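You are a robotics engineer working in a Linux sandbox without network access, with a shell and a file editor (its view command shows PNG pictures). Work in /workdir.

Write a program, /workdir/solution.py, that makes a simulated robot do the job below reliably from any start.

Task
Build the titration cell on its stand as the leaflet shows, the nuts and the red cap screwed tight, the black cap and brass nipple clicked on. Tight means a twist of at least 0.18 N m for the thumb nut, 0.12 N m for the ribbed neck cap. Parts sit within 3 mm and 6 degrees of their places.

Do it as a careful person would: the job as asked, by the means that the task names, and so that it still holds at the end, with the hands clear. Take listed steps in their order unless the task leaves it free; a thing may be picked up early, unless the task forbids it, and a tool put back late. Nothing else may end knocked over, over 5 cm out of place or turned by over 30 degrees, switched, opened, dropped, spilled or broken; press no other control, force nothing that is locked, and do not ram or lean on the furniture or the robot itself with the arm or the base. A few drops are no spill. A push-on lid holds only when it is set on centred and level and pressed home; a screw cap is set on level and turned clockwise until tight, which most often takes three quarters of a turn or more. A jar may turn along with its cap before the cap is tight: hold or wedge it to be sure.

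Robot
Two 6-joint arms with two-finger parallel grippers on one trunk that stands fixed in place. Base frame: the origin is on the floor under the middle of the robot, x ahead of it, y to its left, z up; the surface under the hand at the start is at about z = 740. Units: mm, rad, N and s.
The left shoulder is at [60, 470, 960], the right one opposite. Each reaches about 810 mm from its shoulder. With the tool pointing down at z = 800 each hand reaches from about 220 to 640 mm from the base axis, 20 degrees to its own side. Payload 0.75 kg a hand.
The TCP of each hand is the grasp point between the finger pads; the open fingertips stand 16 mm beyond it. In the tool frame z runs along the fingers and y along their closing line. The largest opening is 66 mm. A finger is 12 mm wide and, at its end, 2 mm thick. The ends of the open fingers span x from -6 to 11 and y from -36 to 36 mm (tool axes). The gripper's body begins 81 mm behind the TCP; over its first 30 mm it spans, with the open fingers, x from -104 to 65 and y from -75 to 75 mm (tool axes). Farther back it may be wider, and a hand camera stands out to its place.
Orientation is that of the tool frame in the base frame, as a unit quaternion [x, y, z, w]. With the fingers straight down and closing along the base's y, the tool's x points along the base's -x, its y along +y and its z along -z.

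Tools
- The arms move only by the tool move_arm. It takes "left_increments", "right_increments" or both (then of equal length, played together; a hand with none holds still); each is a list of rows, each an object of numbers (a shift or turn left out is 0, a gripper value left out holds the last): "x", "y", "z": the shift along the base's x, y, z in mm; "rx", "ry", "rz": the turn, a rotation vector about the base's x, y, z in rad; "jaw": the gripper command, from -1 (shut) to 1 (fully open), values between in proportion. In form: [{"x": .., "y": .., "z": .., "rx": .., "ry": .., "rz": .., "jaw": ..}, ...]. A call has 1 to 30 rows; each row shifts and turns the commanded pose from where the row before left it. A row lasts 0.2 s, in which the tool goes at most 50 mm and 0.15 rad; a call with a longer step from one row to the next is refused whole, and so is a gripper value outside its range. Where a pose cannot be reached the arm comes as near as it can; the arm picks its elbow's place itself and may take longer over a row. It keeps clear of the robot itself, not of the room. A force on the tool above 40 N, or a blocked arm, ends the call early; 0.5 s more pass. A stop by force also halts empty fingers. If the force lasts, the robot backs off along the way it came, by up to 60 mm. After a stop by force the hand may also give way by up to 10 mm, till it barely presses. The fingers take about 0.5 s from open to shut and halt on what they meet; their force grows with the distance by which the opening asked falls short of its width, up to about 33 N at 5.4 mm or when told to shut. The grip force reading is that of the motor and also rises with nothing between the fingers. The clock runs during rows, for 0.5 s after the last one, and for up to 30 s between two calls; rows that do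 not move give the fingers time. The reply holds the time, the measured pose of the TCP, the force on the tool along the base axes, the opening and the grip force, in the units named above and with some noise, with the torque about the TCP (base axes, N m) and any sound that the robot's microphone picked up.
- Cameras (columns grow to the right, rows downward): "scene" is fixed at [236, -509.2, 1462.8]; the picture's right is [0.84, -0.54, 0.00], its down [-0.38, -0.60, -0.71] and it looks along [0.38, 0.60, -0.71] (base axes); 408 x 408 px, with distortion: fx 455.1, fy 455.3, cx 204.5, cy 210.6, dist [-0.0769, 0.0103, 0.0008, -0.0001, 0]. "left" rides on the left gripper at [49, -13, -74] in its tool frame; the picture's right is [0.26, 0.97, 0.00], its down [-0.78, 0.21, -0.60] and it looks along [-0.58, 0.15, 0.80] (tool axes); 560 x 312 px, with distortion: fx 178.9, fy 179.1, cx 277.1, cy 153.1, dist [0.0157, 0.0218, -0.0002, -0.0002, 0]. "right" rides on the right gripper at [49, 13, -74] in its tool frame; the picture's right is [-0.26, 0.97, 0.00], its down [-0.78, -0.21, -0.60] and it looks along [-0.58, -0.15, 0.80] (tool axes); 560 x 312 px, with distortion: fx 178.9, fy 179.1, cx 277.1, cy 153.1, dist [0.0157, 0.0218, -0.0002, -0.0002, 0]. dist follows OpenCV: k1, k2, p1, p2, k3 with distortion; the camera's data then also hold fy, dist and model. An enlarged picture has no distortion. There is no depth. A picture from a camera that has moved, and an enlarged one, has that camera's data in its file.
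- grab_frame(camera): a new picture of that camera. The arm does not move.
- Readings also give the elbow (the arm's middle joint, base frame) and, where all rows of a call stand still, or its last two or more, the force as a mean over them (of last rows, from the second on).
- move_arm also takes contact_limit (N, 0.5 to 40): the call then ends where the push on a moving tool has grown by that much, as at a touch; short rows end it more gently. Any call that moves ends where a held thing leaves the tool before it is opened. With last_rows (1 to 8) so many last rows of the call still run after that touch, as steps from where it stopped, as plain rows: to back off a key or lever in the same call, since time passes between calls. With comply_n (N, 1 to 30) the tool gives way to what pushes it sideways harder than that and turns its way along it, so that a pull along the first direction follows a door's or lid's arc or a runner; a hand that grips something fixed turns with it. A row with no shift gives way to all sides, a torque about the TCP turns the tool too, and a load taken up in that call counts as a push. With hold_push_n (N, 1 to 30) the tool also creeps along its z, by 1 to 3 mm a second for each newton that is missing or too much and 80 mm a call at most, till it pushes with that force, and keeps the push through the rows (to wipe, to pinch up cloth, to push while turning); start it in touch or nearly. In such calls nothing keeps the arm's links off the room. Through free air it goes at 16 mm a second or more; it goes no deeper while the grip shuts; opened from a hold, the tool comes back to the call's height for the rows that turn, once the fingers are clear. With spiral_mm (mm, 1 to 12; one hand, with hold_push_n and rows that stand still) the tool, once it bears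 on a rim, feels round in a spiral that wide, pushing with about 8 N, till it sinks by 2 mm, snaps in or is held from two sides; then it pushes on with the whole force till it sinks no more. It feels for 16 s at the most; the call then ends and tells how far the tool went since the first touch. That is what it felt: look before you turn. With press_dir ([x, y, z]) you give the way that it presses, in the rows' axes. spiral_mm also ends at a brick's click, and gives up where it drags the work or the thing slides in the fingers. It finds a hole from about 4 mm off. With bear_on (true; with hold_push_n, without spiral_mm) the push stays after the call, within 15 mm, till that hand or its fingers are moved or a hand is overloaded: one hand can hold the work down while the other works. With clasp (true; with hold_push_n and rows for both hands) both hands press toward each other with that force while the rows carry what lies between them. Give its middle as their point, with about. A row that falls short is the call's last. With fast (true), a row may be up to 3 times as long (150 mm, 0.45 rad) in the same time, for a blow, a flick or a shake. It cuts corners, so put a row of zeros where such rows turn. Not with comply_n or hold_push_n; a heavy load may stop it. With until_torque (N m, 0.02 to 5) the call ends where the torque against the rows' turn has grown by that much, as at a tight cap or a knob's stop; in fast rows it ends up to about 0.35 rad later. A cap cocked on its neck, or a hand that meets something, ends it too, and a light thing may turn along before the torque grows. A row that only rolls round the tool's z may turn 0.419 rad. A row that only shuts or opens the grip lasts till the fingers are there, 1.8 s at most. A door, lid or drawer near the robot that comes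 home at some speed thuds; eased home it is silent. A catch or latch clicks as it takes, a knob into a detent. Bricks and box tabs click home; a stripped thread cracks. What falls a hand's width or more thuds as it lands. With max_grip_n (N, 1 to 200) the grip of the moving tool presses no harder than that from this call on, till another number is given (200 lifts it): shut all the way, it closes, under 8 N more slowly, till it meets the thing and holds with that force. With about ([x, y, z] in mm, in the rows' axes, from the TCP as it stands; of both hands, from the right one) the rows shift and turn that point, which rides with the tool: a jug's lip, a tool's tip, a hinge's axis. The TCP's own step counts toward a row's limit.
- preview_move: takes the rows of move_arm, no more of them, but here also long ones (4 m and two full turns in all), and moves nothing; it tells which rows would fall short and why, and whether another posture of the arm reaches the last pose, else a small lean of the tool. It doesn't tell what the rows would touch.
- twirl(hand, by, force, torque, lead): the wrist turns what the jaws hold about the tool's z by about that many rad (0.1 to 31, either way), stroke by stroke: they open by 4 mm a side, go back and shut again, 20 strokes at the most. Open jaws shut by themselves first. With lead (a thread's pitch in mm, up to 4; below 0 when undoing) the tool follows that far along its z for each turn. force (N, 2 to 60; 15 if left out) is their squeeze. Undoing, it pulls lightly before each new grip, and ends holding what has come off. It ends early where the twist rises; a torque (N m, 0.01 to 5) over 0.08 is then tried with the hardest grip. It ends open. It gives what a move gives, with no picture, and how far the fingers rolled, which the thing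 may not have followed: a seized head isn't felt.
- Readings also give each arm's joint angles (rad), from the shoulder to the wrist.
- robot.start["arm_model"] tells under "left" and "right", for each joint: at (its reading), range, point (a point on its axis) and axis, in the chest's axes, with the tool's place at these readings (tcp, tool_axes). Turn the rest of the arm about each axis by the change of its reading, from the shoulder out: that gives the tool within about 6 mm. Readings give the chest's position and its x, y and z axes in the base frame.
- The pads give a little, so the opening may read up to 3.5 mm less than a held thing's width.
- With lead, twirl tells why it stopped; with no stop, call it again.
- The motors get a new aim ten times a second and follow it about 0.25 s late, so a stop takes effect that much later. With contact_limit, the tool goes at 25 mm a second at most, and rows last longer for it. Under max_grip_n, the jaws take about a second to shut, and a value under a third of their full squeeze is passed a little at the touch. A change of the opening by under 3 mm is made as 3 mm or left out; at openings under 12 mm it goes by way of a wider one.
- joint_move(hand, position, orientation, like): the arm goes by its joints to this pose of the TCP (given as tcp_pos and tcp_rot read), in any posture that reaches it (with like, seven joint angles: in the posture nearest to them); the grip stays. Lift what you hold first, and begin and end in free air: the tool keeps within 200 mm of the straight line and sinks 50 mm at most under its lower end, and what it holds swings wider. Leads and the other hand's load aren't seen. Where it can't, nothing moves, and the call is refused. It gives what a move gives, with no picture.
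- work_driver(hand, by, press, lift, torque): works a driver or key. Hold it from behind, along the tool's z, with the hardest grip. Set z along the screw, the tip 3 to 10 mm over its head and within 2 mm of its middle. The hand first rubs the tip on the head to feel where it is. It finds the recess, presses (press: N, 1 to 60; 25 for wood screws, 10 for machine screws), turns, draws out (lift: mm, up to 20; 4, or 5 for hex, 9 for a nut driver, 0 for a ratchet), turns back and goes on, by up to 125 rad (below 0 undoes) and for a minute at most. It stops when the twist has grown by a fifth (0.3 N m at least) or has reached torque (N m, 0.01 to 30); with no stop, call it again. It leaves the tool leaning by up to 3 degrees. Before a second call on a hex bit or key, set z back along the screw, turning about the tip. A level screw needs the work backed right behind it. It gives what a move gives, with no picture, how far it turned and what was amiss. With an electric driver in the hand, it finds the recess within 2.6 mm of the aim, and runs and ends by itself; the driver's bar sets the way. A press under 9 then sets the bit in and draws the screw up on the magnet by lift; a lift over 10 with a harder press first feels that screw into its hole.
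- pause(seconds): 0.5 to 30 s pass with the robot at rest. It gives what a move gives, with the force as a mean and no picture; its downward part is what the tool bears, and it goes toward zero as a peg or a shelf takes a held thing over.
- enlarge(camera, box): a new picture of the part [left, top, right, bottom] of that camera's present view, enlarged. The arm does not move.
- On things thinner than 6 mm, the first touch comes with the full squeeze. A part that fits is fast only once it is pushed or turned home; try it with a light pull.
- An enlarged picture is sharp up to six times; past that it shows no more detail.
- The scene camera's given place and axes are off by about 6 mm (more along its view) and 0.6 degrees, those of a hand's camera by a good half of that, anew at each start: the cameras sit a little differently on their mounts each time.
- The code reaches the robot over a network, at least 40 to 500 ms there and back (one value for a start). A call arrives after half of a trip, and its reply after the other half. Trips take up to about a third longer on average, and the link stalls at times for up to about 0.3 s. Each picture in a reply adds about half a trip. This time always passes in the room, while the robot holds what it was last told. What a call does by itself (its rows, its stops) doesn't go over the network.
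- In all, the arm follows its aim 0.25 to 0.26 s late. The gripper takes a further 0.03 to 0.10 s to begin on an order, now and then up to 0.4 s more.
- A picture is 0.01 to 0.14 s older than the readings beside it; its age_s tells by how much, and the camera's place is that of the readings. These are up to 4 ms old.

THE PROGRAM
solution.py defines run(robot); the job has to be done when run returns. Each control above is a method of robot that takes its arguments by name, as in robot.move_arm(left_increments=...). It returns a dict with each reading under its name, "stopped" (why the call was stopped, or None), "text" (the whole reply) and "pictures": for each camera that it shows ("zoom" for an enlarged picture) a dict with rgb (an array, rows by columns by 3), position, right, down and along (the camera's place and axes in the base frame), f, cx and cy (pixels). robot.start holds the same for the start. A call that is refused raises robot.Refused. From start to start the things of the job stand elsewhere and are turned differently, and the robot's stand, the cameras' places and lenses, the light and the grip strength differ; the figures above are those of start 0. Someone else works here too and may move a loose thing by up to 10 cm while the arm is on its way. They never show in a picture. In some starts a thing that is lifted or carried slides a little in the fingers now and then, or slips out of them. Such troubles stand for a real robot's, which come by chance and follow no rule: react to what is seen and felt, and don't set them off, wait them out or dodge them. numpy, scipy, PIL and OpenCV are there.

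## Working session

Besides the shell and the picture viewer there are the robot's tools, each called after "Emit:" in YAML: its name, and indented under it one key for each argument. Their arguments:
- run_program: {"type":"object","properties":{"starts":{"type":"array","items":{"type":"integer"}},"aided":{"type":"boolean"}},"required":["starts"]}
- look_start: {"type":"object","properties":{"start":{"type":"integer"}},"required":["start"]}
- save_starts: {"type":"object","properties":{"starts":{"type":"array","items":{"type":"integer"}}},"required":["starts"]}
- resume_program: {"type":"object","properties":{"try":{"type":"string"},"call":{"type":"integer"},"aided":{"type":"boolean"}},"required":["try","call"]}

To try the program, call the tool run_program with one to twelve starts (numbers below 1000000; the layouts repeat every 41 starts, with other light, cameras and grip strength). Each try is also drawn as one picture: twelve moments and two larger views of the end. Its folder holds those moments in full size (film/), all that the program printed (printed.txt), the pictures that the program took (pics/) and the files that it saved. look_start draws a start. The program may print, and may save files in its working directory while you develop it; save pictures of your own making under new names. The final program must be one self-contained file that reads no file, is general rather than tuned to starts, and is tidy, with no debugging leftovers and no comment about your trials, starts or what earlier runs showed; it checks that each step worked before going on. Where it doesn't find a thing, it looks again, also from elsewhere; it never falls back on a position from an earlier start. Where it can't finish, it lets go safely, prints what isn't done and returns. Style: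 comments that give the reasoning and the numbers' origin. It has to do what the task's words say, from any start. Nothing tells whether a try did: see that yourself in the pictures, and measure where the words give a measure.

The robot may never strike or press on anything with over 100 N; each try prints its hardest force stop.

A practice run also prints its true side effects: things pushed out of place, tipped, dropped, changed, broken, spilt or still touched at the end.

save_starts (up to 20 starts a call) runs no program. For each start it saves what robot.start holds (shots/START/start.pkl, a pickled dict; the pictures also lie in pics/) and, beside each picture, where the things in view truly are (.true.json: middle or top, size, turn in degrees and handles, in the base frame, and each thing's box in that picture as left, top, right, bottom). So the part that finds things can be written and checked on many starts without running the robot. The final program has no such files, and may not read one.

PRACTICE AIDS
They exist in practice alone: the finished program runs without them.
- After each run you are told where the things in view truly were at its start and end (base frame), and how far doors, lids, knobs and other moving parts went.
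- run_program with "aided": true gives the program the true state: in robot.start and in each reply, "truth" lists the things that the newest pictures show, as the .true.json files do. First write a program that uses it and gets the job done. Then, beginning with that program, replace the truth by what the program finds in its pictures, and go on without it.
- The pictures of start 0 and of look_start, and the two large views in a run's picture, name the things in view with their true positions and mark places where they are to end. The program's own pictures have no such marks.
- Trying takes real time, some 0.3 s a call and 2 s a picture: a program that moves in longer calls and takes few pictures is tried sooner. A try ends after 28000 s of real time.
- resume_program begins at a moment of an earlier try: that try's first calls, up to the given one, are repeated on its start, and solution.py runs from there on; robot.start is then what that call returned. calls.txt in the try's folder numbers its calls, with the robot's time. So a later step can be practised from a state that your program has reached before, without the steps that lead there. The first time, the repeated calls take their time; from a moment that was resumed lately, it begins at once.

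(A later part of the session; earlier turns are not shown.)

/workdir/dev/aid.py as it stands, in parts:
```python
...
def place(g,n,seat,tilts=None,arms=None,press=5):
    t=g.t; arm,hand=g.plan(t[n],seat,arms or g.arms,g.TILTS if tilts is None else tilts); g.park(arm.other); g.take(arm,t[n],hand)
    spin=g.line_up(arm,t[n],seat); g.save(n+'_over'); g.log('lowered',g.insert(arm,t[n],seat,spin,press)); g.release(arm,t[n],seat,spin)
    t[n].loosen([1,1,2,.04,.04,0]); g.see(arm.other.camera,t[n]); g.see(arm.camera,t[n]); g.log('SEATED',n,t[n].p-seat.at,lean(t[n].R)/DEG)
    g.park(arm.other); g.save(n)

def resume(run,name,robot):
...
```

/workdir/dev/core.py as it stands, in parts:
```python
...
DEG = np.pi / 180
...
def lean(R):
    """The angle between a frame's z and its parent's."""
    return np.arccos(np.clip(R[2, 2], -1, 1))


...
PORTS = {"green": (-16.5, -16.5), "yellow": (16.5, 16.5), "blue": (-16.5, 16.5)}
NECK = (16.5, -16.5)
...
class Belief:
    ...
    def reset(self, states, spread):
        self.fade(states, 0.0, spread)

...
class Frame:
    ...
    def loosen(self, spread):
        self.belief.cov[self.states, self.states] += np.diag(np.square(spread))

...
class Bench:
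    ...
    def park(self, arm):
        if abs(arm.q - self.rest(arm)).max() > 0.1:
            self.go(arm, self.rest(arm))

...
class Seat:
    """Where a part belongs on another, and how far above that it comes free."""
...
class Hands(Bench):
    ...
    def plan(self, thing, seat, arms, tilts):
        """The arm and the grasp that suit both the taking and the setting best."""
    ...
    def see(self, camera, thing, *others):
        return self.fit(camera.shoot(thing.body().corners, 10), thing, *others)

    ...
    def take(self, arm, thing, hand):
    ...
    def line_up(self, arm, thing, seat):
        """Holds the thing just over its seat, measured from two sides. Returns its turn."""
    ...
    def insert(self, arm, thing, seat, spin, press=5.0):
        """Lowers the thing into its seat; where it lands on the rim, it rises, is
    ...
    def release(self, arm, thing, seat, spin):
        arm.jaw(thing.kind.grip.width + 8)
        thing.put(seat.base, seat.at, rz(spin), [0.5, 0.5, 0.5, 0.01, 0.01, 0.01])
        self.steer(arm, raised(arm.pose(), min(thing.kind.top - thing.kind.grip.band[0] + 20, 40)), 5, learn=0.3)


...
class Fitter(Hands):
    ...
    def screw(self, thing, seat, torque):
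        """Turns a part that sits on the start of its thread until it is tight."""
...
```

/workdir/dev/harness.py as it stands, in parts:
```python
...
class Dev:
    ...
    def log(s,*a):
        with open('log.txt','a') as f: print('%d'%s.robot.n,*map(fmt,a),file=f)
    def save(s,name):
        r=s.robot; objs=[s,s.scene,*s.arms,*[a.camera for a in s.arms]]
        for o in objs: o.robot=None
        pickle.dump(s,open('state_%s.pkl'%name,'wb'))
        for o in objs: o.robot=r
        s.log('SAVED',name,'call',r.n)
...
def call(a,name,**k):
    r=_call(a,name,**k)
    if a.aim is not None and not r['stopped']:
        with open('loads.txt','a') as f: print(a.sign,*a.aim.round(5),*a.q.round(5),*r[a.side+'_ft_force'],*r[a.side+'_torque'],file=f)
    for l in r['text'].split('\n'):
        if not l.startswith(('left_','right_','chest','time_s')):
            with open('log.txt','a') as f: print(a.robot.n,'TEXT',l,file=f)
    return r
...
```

```bash
cd /workdir && d=$(ls -d runs/* | tail -1); cut -c1-150 $d/log.txt; cat $d/printed.txt
```

```text
345 TEXT left joints allow a turn about the tool's z of: [2.967, -2.967]
346 TEXT left joints allow a turn about the tool's z of: [2.967, -2.967]
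347 TEXT right joints allow a turn about the tool's z of: [2.967, -2.967]
348 TEXT left joints allow a turn about the tool's z of: [5.76, -0.349]
349.1 left nut0 0.66 0.77 [139  51] d [ 0.4  0.7 -1. ] [0.1 0.3 0. ] 0.17s
350 TEXT left joints allow a turn about the tool's z of: [5.76, -0.349]
350    sink 18.0 [ 0.2  0.  -2.2] [ 1.1 -0.8  1.7]
351 TEXT left joints allow a turn about the tool's z of: [5.76, -0.349]
351    sink 10.0 [-0.6 -0.2 -1. ] [0.2 0.4 2. ]
352 TEXT left joints allow a turn about the tool's z of: [5.76, -0.349]
352    sink 4.0 [-0.9  0.2 -0.5] [ 0.4 -1.   1.5]
353 TEXT left joints allow a turn about the tool's z of: [5.76, -0.349]
353    sink 0.0 [ 0.1 -0.3  0.4] [-0.3 -0.5  1.5]
354 TEXT left joints allow a turn about the tool's z of: [5.76, -0.349]
354 stroke 0 7.10 [ 0.2 -0.2  0.2] [ 1.5 -1.2  0.8]
355 TEXT left joints allow a turn about the tool's z of: [5.76, -0.349]
356 TEXT left joints allow a turn about the tool's z of: [0.349, -5.76]
356   turned 26.60 2.69 None None
357 TEXT left joints allow a turn about the tool's z of: [0.349, -5.76]
358 TEXT left joints allow a turn about the tool's z of: [5.76, -0.349]
359.2 left nut0 0.67 [147] d [ 0.4  0.2 -0.5] [-0.1 -0.2 -0. ] 0.09s
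359 stroke 1 6.57 [ 0.6  0.5 -0. ] [-1.1  1.2 -1.3]
360 TEXT left joints allow a turn about the tool's z of: [5.76, -0.349]
361 TEXT left joints allow a turn about the tool's z of: [0.349, -5.76]
361   turned 26.50 2.69 None None
362 TEXT left joints allow a turn about the tool's z of: [0.349, -5.76]
363 TEXT left joints allow a turn about the tool's z of: [5.76, -0.349]
364.3 left nut0 0.69 [145] d [ 0.  -0.  -1.3] [-0.  -0.1 -0. ] 0.09s
364 stroke 2 5.29 [ 0.9 -0.1  0.1] [ 0.4  0.2 -0.8]
365 TEXT left joints allow a turn about the tool's z of: [5.76, -0.349]
366 TEXT left joints allow a turn about the tool's z of: [0.349, -5.76]
366   turned 26.20 2.69 None None
367 TEXT left joints allow a turn about the tool's z of: [0.349, -5.76]
368 TEXT left joints allow a turn about the tool's z of: [5.76, -0.349]
369.4 left nut0 0.68 [146] d [ 0.2  0.1 -0.7] [-0.1 -0.1 -0. ] 0.09s
369 stroke 3 4.62 [0.8 0.4 0. ] [-2.   1.9 -0.1]
370 TEXT left joints allow a turn about the tool's z of: [5.76, -0.349]
371 TEXT left joints allow a turn about the tool's z of: [0.349, -5.76]
371   turned 26.60 2.69 None None
372 TEXT left joints allow a turn about the tool's z of: [0.349, -5.76]
373 TEXT left joints allow a turn about the tool's z of: [5.76, -0.349]
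374.5 left nut0 0.67 [146] d [ 0.1  0.1 -1.2] [ 0.  -0.1 -0. ] 0.08s
374 stroke 4 3.47 [ 0.8  0.4 -0.3] [ 0.  -0.4 -0.4]
375 TEXT left joints allow a turn about the tool's z of: [5.76, -0.349]
376 TEXT left joints allow a turn about the tool's z of: [0.349, -5.76]
376   turned 26.80 2.69 None None
377 TEXT left joints allow a turn about the tool's z of: [0.349, -5.76]
378 TEXT left joints allow a turn about the tool's z of: [5.76, -0.349]
379.6 left nut0 0.67 [144] d [ 0.2 -0.  -1.3] [-0. -0. -0.] 0.08s
379 stroke 5 2.23 [ 0.5  0.4 -0.7] [-1.4  1.6 -0.4]
380 TEXT left joints allow a turn about the tool's z of: [5.76, -0.349]
381 TEXT left joints allow a turn about the tool's z of: [1.745, -4.189]
382 TEXT left joints allow a turn about the tool's z of: [0.349, -5.76]
382   turned 26.20 2.69 None None
383 TEXT left joints allow a turn about the tool's z of: [0.349, -5.76]
384 TEXT left joints allow a turn about the tool's z of: [5.76, -0.349]
385.7 left nut0 0.69 [145] d [ 0.2  0.2 -1.2] [-0. -0. -0.] 0.09s
385 stroke 6 1.05 [ 0.7  0.9 -1.1] [-0.2 -0.4 -0.1]
386 TEXT left joints allow a turn about the tool's z of: [5.76, -0.349]
387 TEXT left joints allow a turn about the tool's z of: [1.745, -4.189]
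388 TEXT left joints allow a turn about the tool's z of: [0.349, -5.76]
388   turned 26.50 2.69 None None
389 TEXT left joints allow a turn about the tool's z of: [0.349, -5.76]
390 TEXT left joints allow a turn about the tool's z of: [5.76, -0.349]
391.8 left nut0 0.69 [145] d [-0.1  0.2 -1.1] [-0.  -0.1  0. ] 0.08s
391 stroke 7 0.06 [ 0.7  0.3 -1.6] [ 0.4 -1.1 -0.5]
392 TEXT left joints allow a turn about the tool's z of: [5.76, -0.349]
393 TEXT left joints allow a turn about the tool's z of: [5.585, -0.349]
393 TEXT stopped in row 3 (left hand): the torque grew by the amount asked; the commanded pose is now the measured one
395 TEXT left joints allow a turn about the tool's z of: [5.585, -0.349]
395    twist 0.16 [-0.4 -0.7  0.2] 26.80
396 TEXT left joints allow a turn about the tool's z of: [5.585, -0.524]
396    twist 0.16 [-0.8 -0.2 -0.7] 26.80
397 TEXT left joints allow a turn about the tool's z of: [5.411, -0.524]
397    twist 0.22 [ 0.7 -0.2 -0.3] 26.80
398 TEXT left joints allow a turn about the tool's z of: [5.411, -0.524]
398    twist 0.27 [ 0.3 -1.   0.5] 26.80
399 TEXT left joints allow a turn about the tool's z of: [5.411, -0.698]
399    twist 0.31 [ 0.  -0.7  0.8] 26.80
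400 TEXT left joints allow a turn about the tool's z of: [5.236, -0.698]
400    twist 0.21 [0.2 0.1 0.3] 26.80
401 TEXT left joints allow a turn about the tool's z of: [5.236, -0.698]
401    twist 0.17 [ 0.7 -0.4 -0.5] 26.60
402 TEXT left joints allow a turn about the tool's z of: [5.236, -0.873]
402    twist 0.18 [ 1.6 -0.7 -1.1] 26.40
403 TEXT left joints allow a turn about the tool's z of: [5.061, -0.873]
403    twist 0.18 [ 1.1 -2.4  0.9] 26.20
404 TEXT left joints allow a turn about the tool's z of: [5.061, -0.873]
404    twist 0.33 [ 1.  -0.3 -0.1] 26.20
405 TEXT left joints allow a turn about the tool's z of: [4.887, -1.047]
405    twist 0.34 [-0.5  0.4  0.5] 26.20
405   turned 26.20 -2.01 stopped in row 3 (left hand): the torque grew by the amount asked; the commanded pose is now the measured one True
406 TEXT left joints allow a turn about the tool's z of: [4.887, -1.047]
407.9 left nut0 0.67 [155] d [-0.1  0.1 -0.4] [-0. -0. -0.] 0.08s
408 TEXT left joints allow a turn about the tool's z of: [4.887, -1.047]
408 SCREWED -0.27
408 SAVED nut0 call 408
408 plan nut1 6.45 left 10.00
409 TEXT left joints allow a turn about the tool's z of: [4.887, -1.047]
410 TEXT left joints allow a turn about the tool's z of: [2.967, -2.967]
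411.10 left nut1 0.67 [154] d [ 0.7 -0.4 -0.2] [-0.   0.1 -0. ] 0.07s
412 TEXT left joints allow a turn about the tool's z of: [2.967, -2.967]
413.11 left nut1 0.67 [156] d [-0.  -0.1 -0. ] [-0.   0.1 -0. ] 0.08s
414 TEXT left joints allow a turn about the tool's z of: [2.967, -2.967]
414    sink 12.0 [0.7 0.2 0.5] [-0.7  0.2  1.3]
415 TEXT left joints allow a turn about the tool's z of: [2.967, -2.967]
415    sink 7.0 [0.7 0.3 0.4] [0.4 0.1 1.9]
416 TEXT left joints allow a turn about the tool's z of: [2.967, -2.967]
416    sink 3.0 [-0.8 -0.5 -0.1] [-1.2  0.4  2.4]
417 TEXT left joints allow a turn about the tool's z of: [2.967, -2.967]
418 TEXT left joints allow a turn about the tool's z of: [2.967, -2.967]
418 grasped nut1 26.50 27.60 [-0.4  0.4 -1.4] [-5.2  2.4  3.6]
419 TEXT left joints allow a turn about the tool's z of: [2.967, -2.967]
419 lifted 26.50 [ 3.5 -2.2 -2.8]
420 TEXT left joints allow a turn about the tool's z of: [2.967, -2.967]
421 TEXT left joints allow a turn about the tool's z of: [2.967, -2.967]
422 TEXT right joints allow a turn about the tool's z of: [5.061, -0.873]
423.12 right stand 0.67 [31] d [ 0.2 -0.6 -0.2] [-0. -0.  0.] 0.11s
423.13 right nut1 0.71 [89] d [ 0.4 -0.9  1.2] [ 0.2 -0.2  0. ] 0.07s
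424.14 left stand 0.68 [29] d [-0.3  0.4 -0.1] [ 0.   0.  -0.2] 0.09s
424.15 left nut1 0.72 [95] d [ 0.3  0.2 -0.1] [0.1 0.3 0. ] 0.07s
425 TEXT left joints allow a turn about the tool's z of: [2.967, -2.967]
425    sink 10.0 [ 0.3 -0.3 -0.5] [ 0.8 -0.6  2.2]
426 TEXT left joints allow a turn about the tool's z of: [2.967, -2.967]
426    sink 6.5 [-0.2  0.3 -0.1] [ 0.3 -0.4  1.7]
427 TEXT left joints allow a turn about the tool's z of: [2.967, -2.967]
427    sink 3.5 [-0.4 -0.6  1.6] [ 0.6 -0.6  1.9]
428 TEXT left joints allow a turn about the tool's z of: [2.967, -2.967]
428    lower 14.9 15.5 [-0.3 -1.1  0.6] [ 0.7 -1.3  1.5]
429 TEXT left joints allow a turn about the tool's z of: [2.967, -2.967]
429    lower 12.9 13.0 [ 0.4 -0.5  0.1] [-0.3  0.8  1.3]
430 TEXT left joints allow a turn about the tool's z of: [2.967, -2.967]
430    lower 10.9 11.6 [-0.4 -0.2  0.7] [ 4.2 -6.4 -0.2]
431 TEXT left joints allow a turn about the tool's z of: [2.967, -2.967]
431    lower 8.9 9.3 [-0.5 -0.1  0.4] [0.9 1.6 1. ]
432 TEXT left joints allow a turn about the tool's z of: [2.967, -2.967]
432    lower 6.9 8.1 [-0.6 -0.3  1.2] [-1.5  1.5  3.4]
433 TEXT left joints allow a turn about the tool's z of: [2.967, -2.967]
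433    lower 4.9 8.0 [-0.5 -0.4  3.1] [-1.9  2.2  5. ]
434 TEXT left joints allow a turn about the tool's z of: [2.967, -2.967]
434    lower 2.9 8.0 [-0.4 -0.5  5.1] [-1.6  3.5  9.8]
435 TEXT left joints allow a turn about the tool's z of: [2.967, -2.967]
436 TEXT left joints allow a turn about the tool's z of: [2.967, -2.967]
437.16 right nut1 0.69 [158] d [-0.4 -0.3 -0. ] [-0.1 -0.1 -0. ] 0.09s
438 TEXT right joints allow a turn about the tool's z of: [2.967, -2.967]
439 TEXT left joints allow a turn about the tool's z of: [5.76, -0.349]
440.17 left nut1 0.70 0.72 [140 139] d [ 0.3  1.3 -0.6] [ 0.1  0.1 -0. ] 0.16s
441 TEXT left joints allow a turn about the tool's z of: [5.76, -0.349]
441    sink 18.0 [ 0.8 -0.9  1.3] [ 6.8 -9.4  1.5]
442 TEXT left joints allow a turn about the tool's z of: [5.76, -0.349]
442    sink 10.0 [0.3 0.1 0.8] [ 6.6 -8.6 -0.6]
443 TEXT left joints allow a turn about the tool's z of: [5.76, -0.349]
443    sink 4.0 [-1.   0.2  0.1] [ 0.8 -2.1  1.9]
444 TEXT left joints allow a turn about the tool's z of: [5.76, -0.349]
444    sink 0.0 [-0.5  0.2 -0.8] [-5.1  7.1 -1.1]
445 TEXT left joints allow a turn about the tool's z of: [5.76, -0.349]
445 stroke 0 7.20 [-0.1 -0.2 -1.2] [ 4.6 -5.8  0.5]
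446 TEXT left joints allow a turn about the tool's z of: [5.76, -0.349]
447 TEXT left joints allow a turn about the tool's z of: [0.349, -5.76]
447   turned 26.00 2.69 None None
448 TEXT left joints allow a turn about the tool's z of: [0.349, -5.76]
449 TEXT left joints allow a turn about the tool's z of: [5.76, -0.349]
450.18 left nut1 0.65 [145] d [-0.1  0.  -0.6] [-0.2  0.1  0. ] 0.09s
450 stroke 1 6.66 [ 0.9 -0.1  2.6] [-0.3  0.5 -0.2]
451 TEXT left joints allow a turn about the tool's z of: [5.76, -0.349]
452 TEXT left joints allow a turn about the tool's z of: [0.349, -5.76]
452   turned 26.50 2.68 None None
453 TEXT left joints allow a turn about the tool's z of: [0.349, -5.76]
454 TEXT left joints allow a turn about the tool's z of: [5.76, -0.349]
455.19 left nut1 0.65 [144] d [ 0.1  0.1 -1.3] [-0.1 -0.1 -0. ] 0.10s
455 stroke 2 5.40 [0.6 0.4 3.5] [-4.1  4.9 -0.6]
456 TEXT left joints allow a turn about the tool's z of: [5.76, -0.349]
457 TEXT left joints allow a turn about the tool's z of: [0.349, -5.76]
457   turned 26.80 2.69 None None
458 TEXT left joints allow a turn about the tool's z of: [0.349, -5.76]
459 TEXT left joints allow a turn about the tool's z of: [5.76, -0.349]
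460.20 left nut1 0.64 [145] d [ 0.1 -0.1 -0.9] [-0.1  0.   0. ] 0.11s
460 stroke 3 4.51 [0.8 0.4 0.4] [ 3.4 -5.7  1.3]
461 TEXT left joints allow a turn about the tool's z of: [5.76, -0.349]
462 TEXT left joints allow a turn about the tool's z of: [0.349, -5.76]
462   turned 26.30 2.69 None None
463 TEXT left joints allow a turn about the tool's z of: [0.349, -5.76]
464 TEXT left joints allow a turn about the tool's z of: [5.76, -0.349]
465.21 left nut1 0.63 [144] d [-0.1 -0.  -1.2] [-0.1  0.1  0. ] 0.10s
465 stroke 4 3.35 [ 0.4 -0.2  1.5] [ 3.2 -3.8  0.5]
466 TEXT left joints allow a turn about the tool's z of: [5.76, -0.349]
467 TEXT left joints allow a turn about the tool's z of: [0.349, -5.76]
467   turned 26.20 2.69 None None
468 TEXT left joints allow a turn about the tool's z of: [0.349, -5.76]
469 TEXT left joints allow a turn about the tool's z of: [5.76, -0.349]
470.22 left nut1 0.66 [145] d [-0.   0.2 -1.3] [-0.1 -0.  -0. ] 0.10s
470 stroke 5 2.17 [0.5 0.4 0.2] [-0.5  1.2 -0.6]
471 TEXT left joints allow a turn about the tool's z of: [5.76, -0.349]
472 TEXT left joints allow a turn about the tool's z of: [1.745, -4.189]
473 TEXT left joints allow a turn about the tool's z of: [0.349, -5.76]
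473   turned 26.60 2.69 None None
474 TEXT left joints allow a turn about the tool's z of: [0.349, -5.76]
475 TEXT left joints allow a turn about the tool's z of: [5.76, -0.349]
476.23 left nut1 0.65 [145] d [-0.1 -0.  -1.1] [-0.1  0.   0. ] 0.10s
476 stroke 6 1.10 [ 0.5  0.3 -2. ] [ 2.6 -5.2  1. ]
477 TEXT left joints allow a turn about the tool's z of: [5.76, -0.349]
478 TEXT left joints allow a turn about the tool's z of: [1.745, -4.189]
479 TEXT left joints allow a turn about the tool's z of: [0.349, -5.76]
479   turned 26.60 2.69 None None
480 TEXT left joints allow a turn about the tool's z of: [0.349, -5.76]
481 TEXT left joints allow a turn about the tool's z of: [5.76, -0.349]
482.24 left nut1 0.65 [146] d [-0.2 -0.1 -1.2] [-0. -0.  0.] 0.09s
482 stroke 7 -0.10 [ 0.1  0.3 -2. ] [ 3.7 -5.  -0.3]
483 TEXT left joints allow a turn about the tool's z of: [5.76, -0.349]
484 TEXT left joints allow a turn about the tool's z of: [5.585, -0.349]
484 TEXT stopped in row 3 (left hand): the torque grew by the amount asked; the commanded pose is now the measured one
486 TEXT left joints allow a turn about the tool's z of: [5.585, -0.524]
486    twist 0.16 [ 4.5 -7.2  4. ] 26.20
487 TEXT left joints allow a turn about the tool's z of: [5.411, -0.524]
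487    twist 0.16 [-2.   2.8 -0.7] 26.20
488 TEXT left joints allow a turn about the tool's z of: [5.411, -0.524]
488    twist 0.22 [ 2.4 -4.2 -0.3] 26.20
489 TEXT left joints allow a turn about the tool's z of: [5.411, -0.698]
489    twist 0.23 [ 3.1 -5.9  3.6] 26.20
490 TEXT left joints allow a turn about the tool's z of: [5.236, -0.698]
490    twist 0.30 [ 0.1 -1.2 -0.9] 26.20
491 TEXT left joints allow a turn about the tool's z of: [5.236, -0.698]
491    twist 0.38 [-1.5  2.2 -1. ] 26.20
491   turned 26.20 -2.27 stopped in row 3 (left hand): the torque grew by the amount asked; the commanded pose is now the measured one True
492 TEXT left joints allow a turn about the tool's z of: [5.236, -0.698]
493.25 left nut1 0.62 [148] d [-0. -0.  0.] [-0.1  0.1  0. ] 0.10s
494 TEXT left joints allow a turn about the tool's z of: [5.236, -0.698]
494 SCREWED -0.08
494 SAVED nut1 call 494
494 plan septum 7.15 right 20.00
495 TEXT left joints allow a turn about the tool's z of: [2.967, -2.967]
496 TEXT right joints allow a turn about the tool's z of: [2.967, -2.967]
497.26 right septum 0.77 [86] d [-0.7  0.1  0.6] [ 0.1 -0.5 -0.1] 0.06s
498 TEXT right joints allow a turn about the tool's z of: [2.967, -2.967]
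499.27 right septum 0.77 [89] d [-0.  -0.1  0.2] [ 0.  -0.1 -0. ] 0.07s
500 TEXT right joints allow a turn about the tool's z of: [2.967, -2.967]
500    sink 12.0 [-0.1  0.1 -0.5] [2.2 1.2 1.7]
501 TEXT right joints allow a turn about the tool's z of: [2.967, -3.142]
501    sink 7.0 [-0.8 -0.6 -0.9] [-3.7 -2.3  2. ]
502 TEXT right joints allow a turn about the tool's z of: [2.967, -3.142]
502    sink 3.0 [0.2 1.  0.5] [-3.1 -3.4  1.2]
503 TEXT right joints allow a turn about the tool's z of: [2.967, -3.142]
504 TEXT right joints allow a turn about the tool's z of: [2.967, -3.142]
504 grasped septum 13.30 15.10 [ 0.5 -1.  -0.8] [-0.3  0.5  4. ]
505 TEXT right joints allow a turn about the tool's z of: [2.967, -2.967]
505 lifted 13.30 [-0.1 -0.3 -3.1]
506 TEXT right joints allow a turn about the tool's z of: [2.967, -2.967]
507 TEXT right joints allow a turn about the tool's z of: [2.967, -2.967]
508 TEXT left joints allow a turn about the tool's z of: [1.222, -4.712]
509.28 left head 0.71 0.68 [323   4] d [-0.6 -0.3 -0.2] [ 0.1 -0.1  0. ] 0.26s
509.29 left septum 0.59 [51] d [-0.5 -0.9 -0.9] [-1.1  0.3  0. ] 0.06s
510.30 right head 0.69 0.71 [385  27] d [ 0.4  0.8 -0.2] [-0.1  0.   0. ] 0.26s
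510.31 right septum 0.49 [52] d [0.1 0.5 0.3] [-0.2 -0.1  0. ] 0.05s
510 SAVED septum_over call 510
511 TEXT right joints allow a turn about the tool's z of: [2.967, -2.967]
511    sink 10.0 [ 0.5 -0.4  1.3] [2.9 7.  0.3]
512 TEXT right joints allow a turn about the tool's z of: [2.967, -2.967]
512    sink 6.5 [0.7 0.2 0.6] [0.2 0.8 2.5]
513 TEXT right joints allow a turn about the tool's z of: [2.967, -2.967]
513    sink 3.5 [ 0.5  0.  -0.7] [0.9 0.8 2.2]
514 TEXT right joints allow a turn about the tool's z of: [2.967, -2.967]
514    lower 10.4 10.8 [-0.7  0.6  0.4] [3.2 7.3 0.4]
515 TEXT right joints allow a turn about the tool's z of: [2.967, -2.967]
515    lower 8.4 8.2 [ 0.6 -0.1 -0.2] [0.8 0.2 2.3]
516 TEXT right joints allow a turn about the tool's z of: [2.967, -2.967]
516    lower 6.2 5.6 [ 0.8 -0.6 -0.7] [0.5 0.3 1. ]
517 TEXT right joints allow a turn about the tool's z of: [2.967, -2.967]
517    lower 3.6 3.4 [-0.1 -0.4 -0.2] [ 5.3  5.9 -1. ]
518 TEXT right joints allow a turn about the tool's z of: [2.967, -2.967]
518    lower 1.4 1.2 [ 0.2 -0.4 -0.2] [-0.4 -0.8  3.6]
519 TEXT right joints allow a turn about the tool's z of: [2.967, -2.967]
519    lower -0.8 0.5 [ 0.1 -0.2  1.3] [-1.8 -2.7  3.9]
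520 TEXT right joints allow a turn about the tool's z of: [2.967, -2.967]
520    lower -2.8 0.4 [ 0.3 -0.1  3.2] [-1.6 -1.8  9.2]
521 TEXT right joints allow a turn about the tool's z of: [2.967, -2.967]
521    lower -4.8 0.4 [0.4 0.2 5.2] [-0.3 -3.  11.6]
521 lowered 0.45
522 TEXT right joints allow a turn about the tool's z of: [2.967, -2.967]
523 TEXT right joints allow a turn about the tool's z of: [2.967, -2.967]
524.32 left septum 0.74 [59] d [-0.   0.7  0.5] [-1.4  0.2 -0. ] 0.07s
525.33 right septum 0.74 [89] d [-0.2 -0.4  0.3] [ 1.2 -0.8  0. ] 0.09s
525 SEATED septum [-0.5  0.   0.4] 0.70
526 TEXT left joints allow a turn about the tool's z of: [2.967, -2.967]
526 SAVED septum call 526
```

```bash
cd /workdir && sed -i "s/if not l.startswith(('left_','right_','chest','time_s')):/if not l.startswith(('left_','right_','chest','time_s','left joints','right joints')):/" dev/harness.py && cat > solution.py <<'E'
import sys; sys.path.insert(0,'/workdir/dev')
from aid import *
def run(robot):
    g=resume('029','septum',robot); t=g.t; S=t['stand']; H=t['head']
    n=t['red']; seat=Seat(H,(*NECK,16),17.2)
    arm,hand=g.plan(n,seat,g.arms,g.TILTS); g.park(arm.other); g.take(arm,n,hand)
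    spin=g.line_up(arm,n,seat); g.save('red_over'); h=g.insert(arm,n,seat,spin); g.release(arm,n,seat,spin); n.p[2]+=h; n.loosen([0,0,1,.03,.03,0]); g.see(arm.other.camera,n); g.log('ON',n.p-seat.at,lean(n.R)/DEG); g.save('red_on')
    g.log('SCREWED',g.screw(n,seat,.22)); g.save('red')
    for k,port in enumerate(PORTS.values()):
        place(g,'sleeve%d'%k,Seat(H,(*port,14),12.5),press=12)
E
```

```text
(no output)
```

Emit:
resume_program:
  try: "runs/029_start0"
  call: 526

```text
start 0: the program ran to its end; ended at 1207 s after 199 calls; force stops 0; side effects: none; picture: runs/030_start0/film.png
truly, at the start (base frame, mm): cell stand middle [466.0, 80.0, 813.0], turned -92.0 degrees; cell cup middle [625.0, 138.0, 777.0], turned -81.0 degrees; cell gasket middle [417.0, 219.0, 745.0], turned -93.0 degrees; cell head middle [359.0, 355.0, 754.0], turned -86.0 degrees; spacer middle [514.0, -58.0, 784.0], turned -90.0 degrees; spacer middle [514.0, -113.0, 784.0], turned -90.0 degrees; small stir bar middle [514.0, -168.0, 756.0], turned -90.0 degrees; joint sleeve middle [459.0, -58.0, 754.0], turned -90.0 degrees; joint sleeve middle [459.0, -113.0, 754.0], turned -90.0 degrees; joint sleeve middle [459.0, -168.0, 754.0], turned -90.0 degrees; septum plug middle [459.0, -223.0, 751.0], turned -90.0 degrees; generator electrode middle [653.0, -80.0, 806.0], turned -90.0 degrees; indicator electrode middle [653.0, -180.0, 810.0], turned -90.0 degrees; gas inlet middle [653.0, -30.0, 807.0], turned -90.0 degrees; bead tube middle [653.0, -130.0, 848.0], turned -90.0 degrees; vent stopper middle [514.0, -223.0, 754.0], turned -90.0 degrees
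truly, at the end (base frame, mm): cell stand middle [377.0, 57.0, 813.0], turned -88.0 degrees; cell cup middle [378.0, 57.0, 817.0], turned -111.0 degrees; cell gasket middle [378.0, 55.0, 854.0], turned -111.0 degrees; cell head middle [378.0, 57.0, 873.0], turned -88.0 degrees; spacer middle [376.0, 112.0, 820.0], turned -60.0 degrees; spacer middle [379.0, 3.0, 820.0], turned -75.0 degrees; joint sleeve middle [361.0, 74.0, 872.0], turned -75.0 degrees; joint sleeve middle [395.0, 42.0, 872.0], turned -116.0 degrees; joint sleeve middle [395.0, 75.0, 872.0], turned -133.0 degrees; septum plug middle [362.0, 40.0, 886.0], turned -62.0 degrees; generator electrode middle [653.0, -80.0, 806.0], turned -90.0 degrees; indicator electrode middle [653.0, -180.0, 810.0], turned -90.0 degrees; gas inlet middle [653.0, -30.0, 807.0], turned -90.0 degrees; bead tube middle [653.0, -130.0, 848.0], turned -90.0 degrees; vent stopper middle [509.0, -225.0, 754.0], turned -90.0 degrees; thumb nut middle [379.0, 2.0, 881.0], turned -179.0 degrees
```

```bash
cd /workdir && d=$(ls -d runs/* | tail -1); cut -c1-120 $d/log.txt | grep -v ' sink '; cat $d/printed.txt
```

```text
526 plan red 11.98 left 0.00
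529.1 left red 0.71 [190] d [-0.3 -0.1  0. ] [ 0.1 -0.4  0. ] 0.09s
531.2 left red 0.70 [190] d [ 0.1 -0.2 -0.3] [ 0.1 -0.2 -0. ] 0.08s
536 grasped red 23.80 24.80 [ 0.3 -0.3  0.1] [-5.   0.9  1.9]
537 lifted 23.80 [-0.6  0.2 -3.1]
541.3 right head 0.73 0.64 [357   6] d [ 0.1  0.7 -0.4] [-0.1 -0.  -0. ] 0.23s
541.4 right red 0.75 [73] d [0.7 0.1 0.6] [-0.4 -0.3 -0. ] 0.07s
542.5 left head 0.75 0.75 [260  37] d [-0.3  0.2 -0.1] [-0. -0.  0.] 0.22s
542.6 left red 0.71 [112] d [ 0.1  0.1 -0.4] [ 0.   0.1 -0. ] 0.07s
542 SAVED red_over call 542
546    lower 18.7 19.4 [-0.7 -0.2  0.7] [-0.5  2.   1.3]
547    lower 16.7 17.1 [-0.8  0.1  0.4] [-3.4  4.1  0.6]
548    lower 14.7 14.0 [ 0.6 -0.3 -0.7] [-3.5  5.5 -0.3]
549    lower 12.0 14.5 [ 1.2 -1.4  2.5] [ 2.7 -3.  -1.3]
550    lower 10.0 13.0 [ 0.7 -2.4  3.1] [ 4.7 -6.1  0.1]
551    lower 8.0 11.7 [ 1.  -2.3  3.7] [-3.7  4.4  4.7]
552    lower 6.0 11.3 [ 1.  -2.1  5.3] [-1.7  1.6  8.9]
555.7 right red 0.73 [116] d [-0.3  0.2 -5.8] [ 0.5 -0.1  0. ] 0.09s
555 ON [ 0.2 -0.2  5.8] 0.47
555 SAVED red_on call 555
558.8 left red 0.76 0.72 [170 324] d [0.7 0.7 0. ] [0.2 0.3 0. ] 0.23s
563 stroke 0 5.78 [-0.9  0.8 -1.6] [ 0.1  0.3 -1.7]
565   turned 23.50 2.69 None None
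568.9 left red 0.74 [169] d [-1.   0.8 -2.1] [ 0.1  0.  -0. ] 0.09s
568 stroke 1 3.90 [ 1.4  0.2 -2.9] [ 3.  -4.7  0.5]
570   turned 23.20 2.69 None None
573.10 left red 0.74 [169] d [-0.9  0.6 -1.5] [ 0.1  0.  -0. ] 0.09s
573 stroke 2 2.57 [ 1.3 -0.2 -2.3] [ 1.7 -2.9 -0.3]
575 TEXT stopped in row 8 (left hand): the torque grew by the amount asked; the commanded pose is now the measured one
577    twist 0.11 [ 2.8 -4.7  5.7] 23.20
578    twist 0.17 [-1.7 -1.2  0.5] 23.20
579    twist 0.33 [ 0.8 -1.5  0.4] 23.20
579   turned 23.20 -0.26 stopped in row 8 (left hand): the torque grew by the amount asked; the commanded pose is now th
581.11 left red 0.70 [169] d [-1.3  0.3 -1.4] [-0.4 -0.2 -0. ] 0.09s
582 SCREWED 0.97
582 SAVED red call 582
582 plan sleeve0 6.26 right 20.00
587.12 right sleeve0 0.70 [155] d [-0.7 -0.8  0.2] [-0.3  0.3  0.1] 0.07s
589.13 right sleeve0 0.66 [168] d [ 0.  -0.1  0.1] [0. 0. 0.] 0.07s
595 grasped sleeve0 19.80 20.90 [-1.1 -1.6 -1.8] [1.1 0.6 1.4]
596 lifted 19.80 [-0.5 -1.6 -2.6]
601.14 left head 0.71 0.77 [403   6] d [-0.2 -0.5 -0.2] [-0.1  0.1 -0.9] 0.25s
601.15 left sleeve0 0.62 [102] d [-0.   0.4 -0.1] [-0.4 -0.5  0. ] 0.09s
602.16 right head 0.75 0.79 [284  19] d [-0.8  0.6 -0.3] [ 0.   0.1 -0.1] 0.23s
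602.17 right sleeve0 0.60 [125] d [0.  0.4 0.5] [-0.   0.3  0. ] 0.09s
602 SAVED sleeve0_over call 602
606    lower 14.0 14.7 [-0.2  0.7  0.7] [0.1 1.3 1.9]
607    lower 12.0 11.7 [-0.6 -0.6 -0.3] [4.6 8.2 0.2]
608    lower 9.7 8.2 [-0.2 -1.  -1.4] [-0.4  0.9  1.6]
609    lower 6.2 5.3 [ 0.1 -0.7 -0.9] [-1.  -2.3  0.5]
610    lower 3.3 2.3 [-0.3 -0.2 -1. ] [1.1 1.2 2.2]
611    lower 0.3 1.1 [-0.3 -0.1  0.8] [ 0.2 -0.8  2.3]
612    lower -1.7 0.8 [-0.2 -0.2  2.6] [-2.  -4.5  4.7]
613    lower -3.7 0.2 [0.1 0.1 3.9] [ 0.  -3.6  5.9]
614    lower -5.7 0.1 [0.3 0.4 5.8] [-1.5 -4.7  9.3]
615    lower -7.7 0.1 [0.5 0.5 7.8] [-3.5 -6.6 13.8]
616    lower -9.7 0.2 [0.7 0.6 9.9] [-2.8 -8.3 15.5]
616 lowered 0.22
619.18 left sleeve0 0.69 [135] d [0.2 1.6 1.1] [-0.2 -0.3 -0. ] 0.10s
620.19 right sleeve0 0.64 [161] d [-0.1 -0.7 -0.1] [-0.1  0.1  0. ] 0.10s
620 SEATED sleeve0 [-0.9  0.4  0.7] 0.39
621 SAVED sleeve0 call 621
621 plan sleeve1 4.89 right 20.00
625.20 right sleeve1 0.69 [163] d [-1.7 -1.1  0.3] [-0.2  0.5  0. ] 0.07s
627.21 right sleeve1 0.65 [171] d [-0.3  0.  -0.2] [-0. -0. -0.] 0.07s
632 grasped sleeve1 19.40 20.90 [ 1.  -0.2 -0.6] [0.1 0.5 1.3]
633 lifted 19.40 [-1.3  0.4 -2.6]
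637.22 left head 0.74 0.40 [285   4] d [-0.2 -1.2 -0.1] [-0.  -0.  -0.2] 0.23s
637.23 left sleeve1 0.62 [70] d [-0.2 -0.1 -0.1] [-0.6 -0.6  0. ] 0.07s
638.24 right head 0.76 0.76 [248  12] d [-0.1  0.2  0.1] [ 0.   0.1 -0. ] 0.23s
638.25 right sleeve1 0.62 [128] d [0.  0.2 0.1] [-0.   0.5  0. ] 0.07s
638 SAVED sleeve1_over call 638
642    lower 14.0 13.7 [-0.9 -0.1 -0.3] [-0.9 -1.5  2.2]
643    lower 11.7 11.3 [-0.   0.2 -0.4] [-4.9 -7.8 -0.6]
644    lower 9.3 11.6 [0.5 0.3 2.2] [-1.8  0.1  6.1]
646.26 left head 0.74 0.43 [277   4] d [-0.1 -0.4 -0.1] [-0.  -0.   0.1] 0.25s
646.27 left sleeve1 0.62 [72] d [-0.2 -0.2  0.4] [-0.8 -0.  -0.2] 0.08s
647.28 right head 0.76 0.74 [260  16] d [-0.1 -0.1 -0.1] [-0.   0.1 -0. ] 0.22s
647.29 right sleeve1 0.59 [126] d [ 0.   0.  -0.1] [0.5 0.4 0.1] 0.08s
651    lower 12.3 12.1 [ 0.4  0.2 -0.2] [ 3.6  5.4 -0.2]
652    lower 10.1 11.9 [ 0.1 -0.   1.8] [ 2.4  5.6 -0.8]
653    lower 8.1 12.1 [0.5 0.4 4. ] [-2.4 -3.8  6.5]
655.30 left head 0.74 0.62 [279   3] d [-0.1 -0.3 -0.2] [-0. -0. -0.] 0.23s
655.31 left sleeve1 0.69 [71] d [ 0.1 -0.1 -0.4] [-0.5 -0.3 -0.2] 0.07s
656.32 right head 0.76 0.75 [263  18] d [0.3 0.  0. ] [ 0.   0.1 -0. ] 0.25s
656.33 right sleeve1 0.58 [122] d [ 0. -0.  0.] [0.3 0.2 0.1] 0.08s
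660    lower 13.9 14.0 [ 0.  -0.7  0.1] [ 4.8  7.8 -0.7]
661    lower 11.9 12.1 [ 0.9 -0.8  0.2] [-2.8 -3.9  1.6]
662    lower 9.9 11.3 [ 0.3 -0.1  1.4] [0.1 1.8 2.4]
663    lower 7.9 8.8 [-0.1 -0.1  1. ] [-0.2  1.9  2.8]
664    lower 5.9 6.4 [-0.6  0.   0.5] [1.3 1.  2.3]
665    lower 3.9 4.1 [-0.6 -0.   0.3] [1.2 2.5 2.4]
666    lower 1.9 3.9 [0.1 0.7 2. ] [-0.5  0.   2.8]
667    lower -0.1 0.7 [0.5 0.5 0.9] [-1.1  0.4  8.2]
668    lower -2.1 0.9 [0.3 0.3 3. ] [-2.2 -2.5  1.4]
669    lower -4.1 0.8 [0.4 0.7 4.9] [-1.6  0.3 10.3]
670    lower -6.1 0.2 [0.5 1.2 6.3] [-1.4  0.3 14.3]
670 lowered 0.20
673.34 left sleeve1 0.70 [130] d [0.5 1.1 0.4] [-0.5  0.2  0. ] 0.08s
674.35 right sleeve1 0.68 [152] d [ 0.  -0.5  0. ] [0.2 0.2 0. ] 0.10s
674 SEATED sleeve1 [-0.4  0.5  0.3] 0.48
675 SAVED sleeve1 call 675
675 plan sleeve2 4.47 right 28.00
678.36 right sleeve2 0.66 [156] d [-1.4 -1.3  0.2] [-0.1  0.2 -0. ] 0.07s
680.37 right sleeve2 0.68 [160] d [-0.2 -0.1  0. ] [-0. -0. -0.] 0.07s
685 grasped sleeve2 19.80 20.90 [-0.5 -1.5 -0.9] [1.7 1.  1.5]
686 lifted 19.80 [ 0.6  0.4 -3.4]
691.38 left head 0.77 0.77 [228  32] d [-0.1 -0.1 -0.2] [ 0.   0.  -0.1] 0.26s
691.39 left sleeve2 0.60 [78] d [-0.9 -0.2 -0.5] [ 0.  -0.4  0. ] 0.09s
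692.40 right head 0.74 0.79 [204  10] d [ 0.2  0.4 -0. ] [ 0.   0.1 -0. ] 0.22s
692.41 right sleeve2 0.62 [124] d [0.  0.1 0.4] [0.1 0.2 0. ] 0.06s
692 SAVED sleeve2_over call 692
700    lower 14.0 16.2 [1.2 0.1 2.2] [ 5.4 10.1  0.2]
701    lower 12.0 11.5 [ 0.8  0.6 -0.6] [-0.1 -2.7  0.6]
702    lower 9.5 10.3 [-0.6  0.   0.8] [ 1.9  3.1 -1.4]
703    lower 7.5 11.3 [0.2 0.5 3.8] [-4.  -7.6 -0.8]
704    lower 5.5 11.1 [1.1 0.8 5.6] [-0.2  2.2 12.3]
706.42 left head 0.77 0.80 [218  16] d [-0.  -0.2 -0.3] [-0.  0.  0.] 0.22s
706.43 left sleeve2 0.66 [80] d [-0.2  0.1  0.6] [0.1 0.2 0.1] 0.07s
707.44 right head 0.76 0.79 [203   9] d [-0.  -0.2 -0.2] [-0.   0.1 -0. ] 0.21s
707.45 right sleeve2 0.62 [122] d [ 0.  -0.  -0.2] [0.1 0.2 0.1] 0.07s
711    lower 13.0 12.5 [-0.2 -0.2 -0.6] [1.5 1.9 2.5]
712    lower 10.5 11.1 [-0.1  0.2  0.7] [0.7 1.9 1.7]
713    lower 8.5 8.8 [-0.1  0.4  0.3] [1.3 0.6 1.7]
714    lower 6.5 8.1 [0.7 0.2 1.6] [ 4.5  9.3 -1. ]
715    lower 4.5 1.9 [ 0.   0.  -2.5] [ 0.  -0.6  1.6]
716    lower -0.1 1.7 [0.1 0.4 1.8] [ 3.5  4.2 -0.3]
717    lower -2.1 1.8 [0.  0.5 3.9] [ 2.1  3.9 -1.1]
718    lower -4.1 0.8 [-0.1  0.3  4.8] [3.6 8.3 2.2]
719    lower -6.1 0.6 [0.9 0.7 6.7] [-10.  -15.7   5.4]
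720    lower -8.1 0.4 [0.9 0.8 8.5] [-4.  -1.1 14.4]
720 lowered 0.40
723.46 left sleeve2 0.71 [111] d [0.8 1.1 1. ] [-0.4  0.1  0. ] 0.09s
724.47 right sleeve2 0.68 [158] d [-0.3 -0.4 -0. ] [ 0.2 -0.1 -0. ] 0.09s
724 SEATED sleeve2 [-0.5  0.8  0.6] 0.22
725 SAVED sleeve2 call 725
```

```bash
cd /workdir && cat > solution.py <<'E'
import sys; sys.path.insert(0,'/workdir/dev')
from aid import *
def run(robot):
    g=resume('030','sleeve2',robot); t=g.t; S=t['stand']; H=t['head']
    for n,s,e in (('gen','sleeve2',74),('ind','sleeve1',72),('gas','sleeve0',74)):
        t[s].R=np.eye(3); t[s].p[2]=14.2; g.belief.reset(t[s].states,[.4,.4,.2,.002,.002,0])
        place(g,n,Seat(t[s],(0,0,8.5),e),press=8)
E
```

```text
(no output)
```

Emit:
resume_program:
  try: "runs/030_start0"
  call: 725

```text
start 0: the program ran to its end; ended at 1385 s after 112 calls; force stops 0; side effects: none; picture: runs/031_start0/film.png
truly, at the start (base frame, mm): cell stand middle [466.0, 80.0, 813.0], turned -92.0 degrees; cell cup middle [625.0, 138.0, 777.0], turned -81.0 degrees; cell gasket middle [417.0, 219.0, 745.0], turned -93.0 degrees; cell head middle [359.0, 355.0, 754.0], turned -86.0 degrees; spacer middle [514.0, -58.0, 784.0], turned -90.0 degrees; spacer middle [514.0, -113.0, 784.0], turned -90.0 degrees; small stir bar middle [514.0, -168.0, 756.0], turned -90.0 degrees; joint sleeve middle [459.0, -58.0, 754.0], turned -90.0 degrees; joint sleeve middle [459.0, -113.0, 754.0], turned -90.0 degrees; joint sleeve middle [459.0, -168.0, 754.0], turned -90.0 degrees; septum plug middle [459.0, -223.0, 751.0], turned -90.0 degrees; generator electrode middle [653.0, -80.0, 806.0], turned -90.0 degrees; indicator electrode middle [653.0, -180.0, 810.0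], turned -90.0 degrees; gas inlet middle [653.0, -30.0, 807.0], turned -90.0 degrees; bead tube middle [653.0, -130.0, 848.0], turned -90.0 degrees; vent stopper middle [514.0, -223.0, 754.0], turned -90.0 degrees
truly, at the end (base frame, mm): cell stand middle [378.0, 57.0, 813.0], turned -88.0 degrees; cell cup middle [378.0, 57.0, 817.0], turned -111.0 degrees; cell gasket middle [379.0, 56.0, 854.0], turned -111.0 degrees; cell head middle [378.0, 57.0, 873.0], turned -88.0 degrees; spacer middle [376.0, 112.0, 820.0], turned -60.0 degrees; spacer middle [379.0, 2.0, 820.0], turned -74.0 degrees; joint sleeve middle [362.0, 74.0, 872.0], turned -73.0 degrees; joint sleeve middle [395.0, 42.0, 872.0], turned -113.0 degrees; joint sleeve middle [395.0, 75.0, 872.0], turned -133.0 degrees; septum plug middle [363.0, 40.0, 886.0], turned -63.0 degrees; generator electrode middle [395.0, 75.0, 859.0], turned -67.0 degrees; indicator electrode middle [395.0, 42.0, 862.0], turned -84.0 degrees; gas inlet middle [362.0, 74.0, 859.0], turned -108.0 degrees; bead tube middle [653.0, -130.0, 848.0], turned -90.0 degrees; vent stopper middle [509.0, -226.0, 754.0], turned -90.0 degrees; thumb nut middle [380.0, 2.0, 881.0], turned -179.0 degrees
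```

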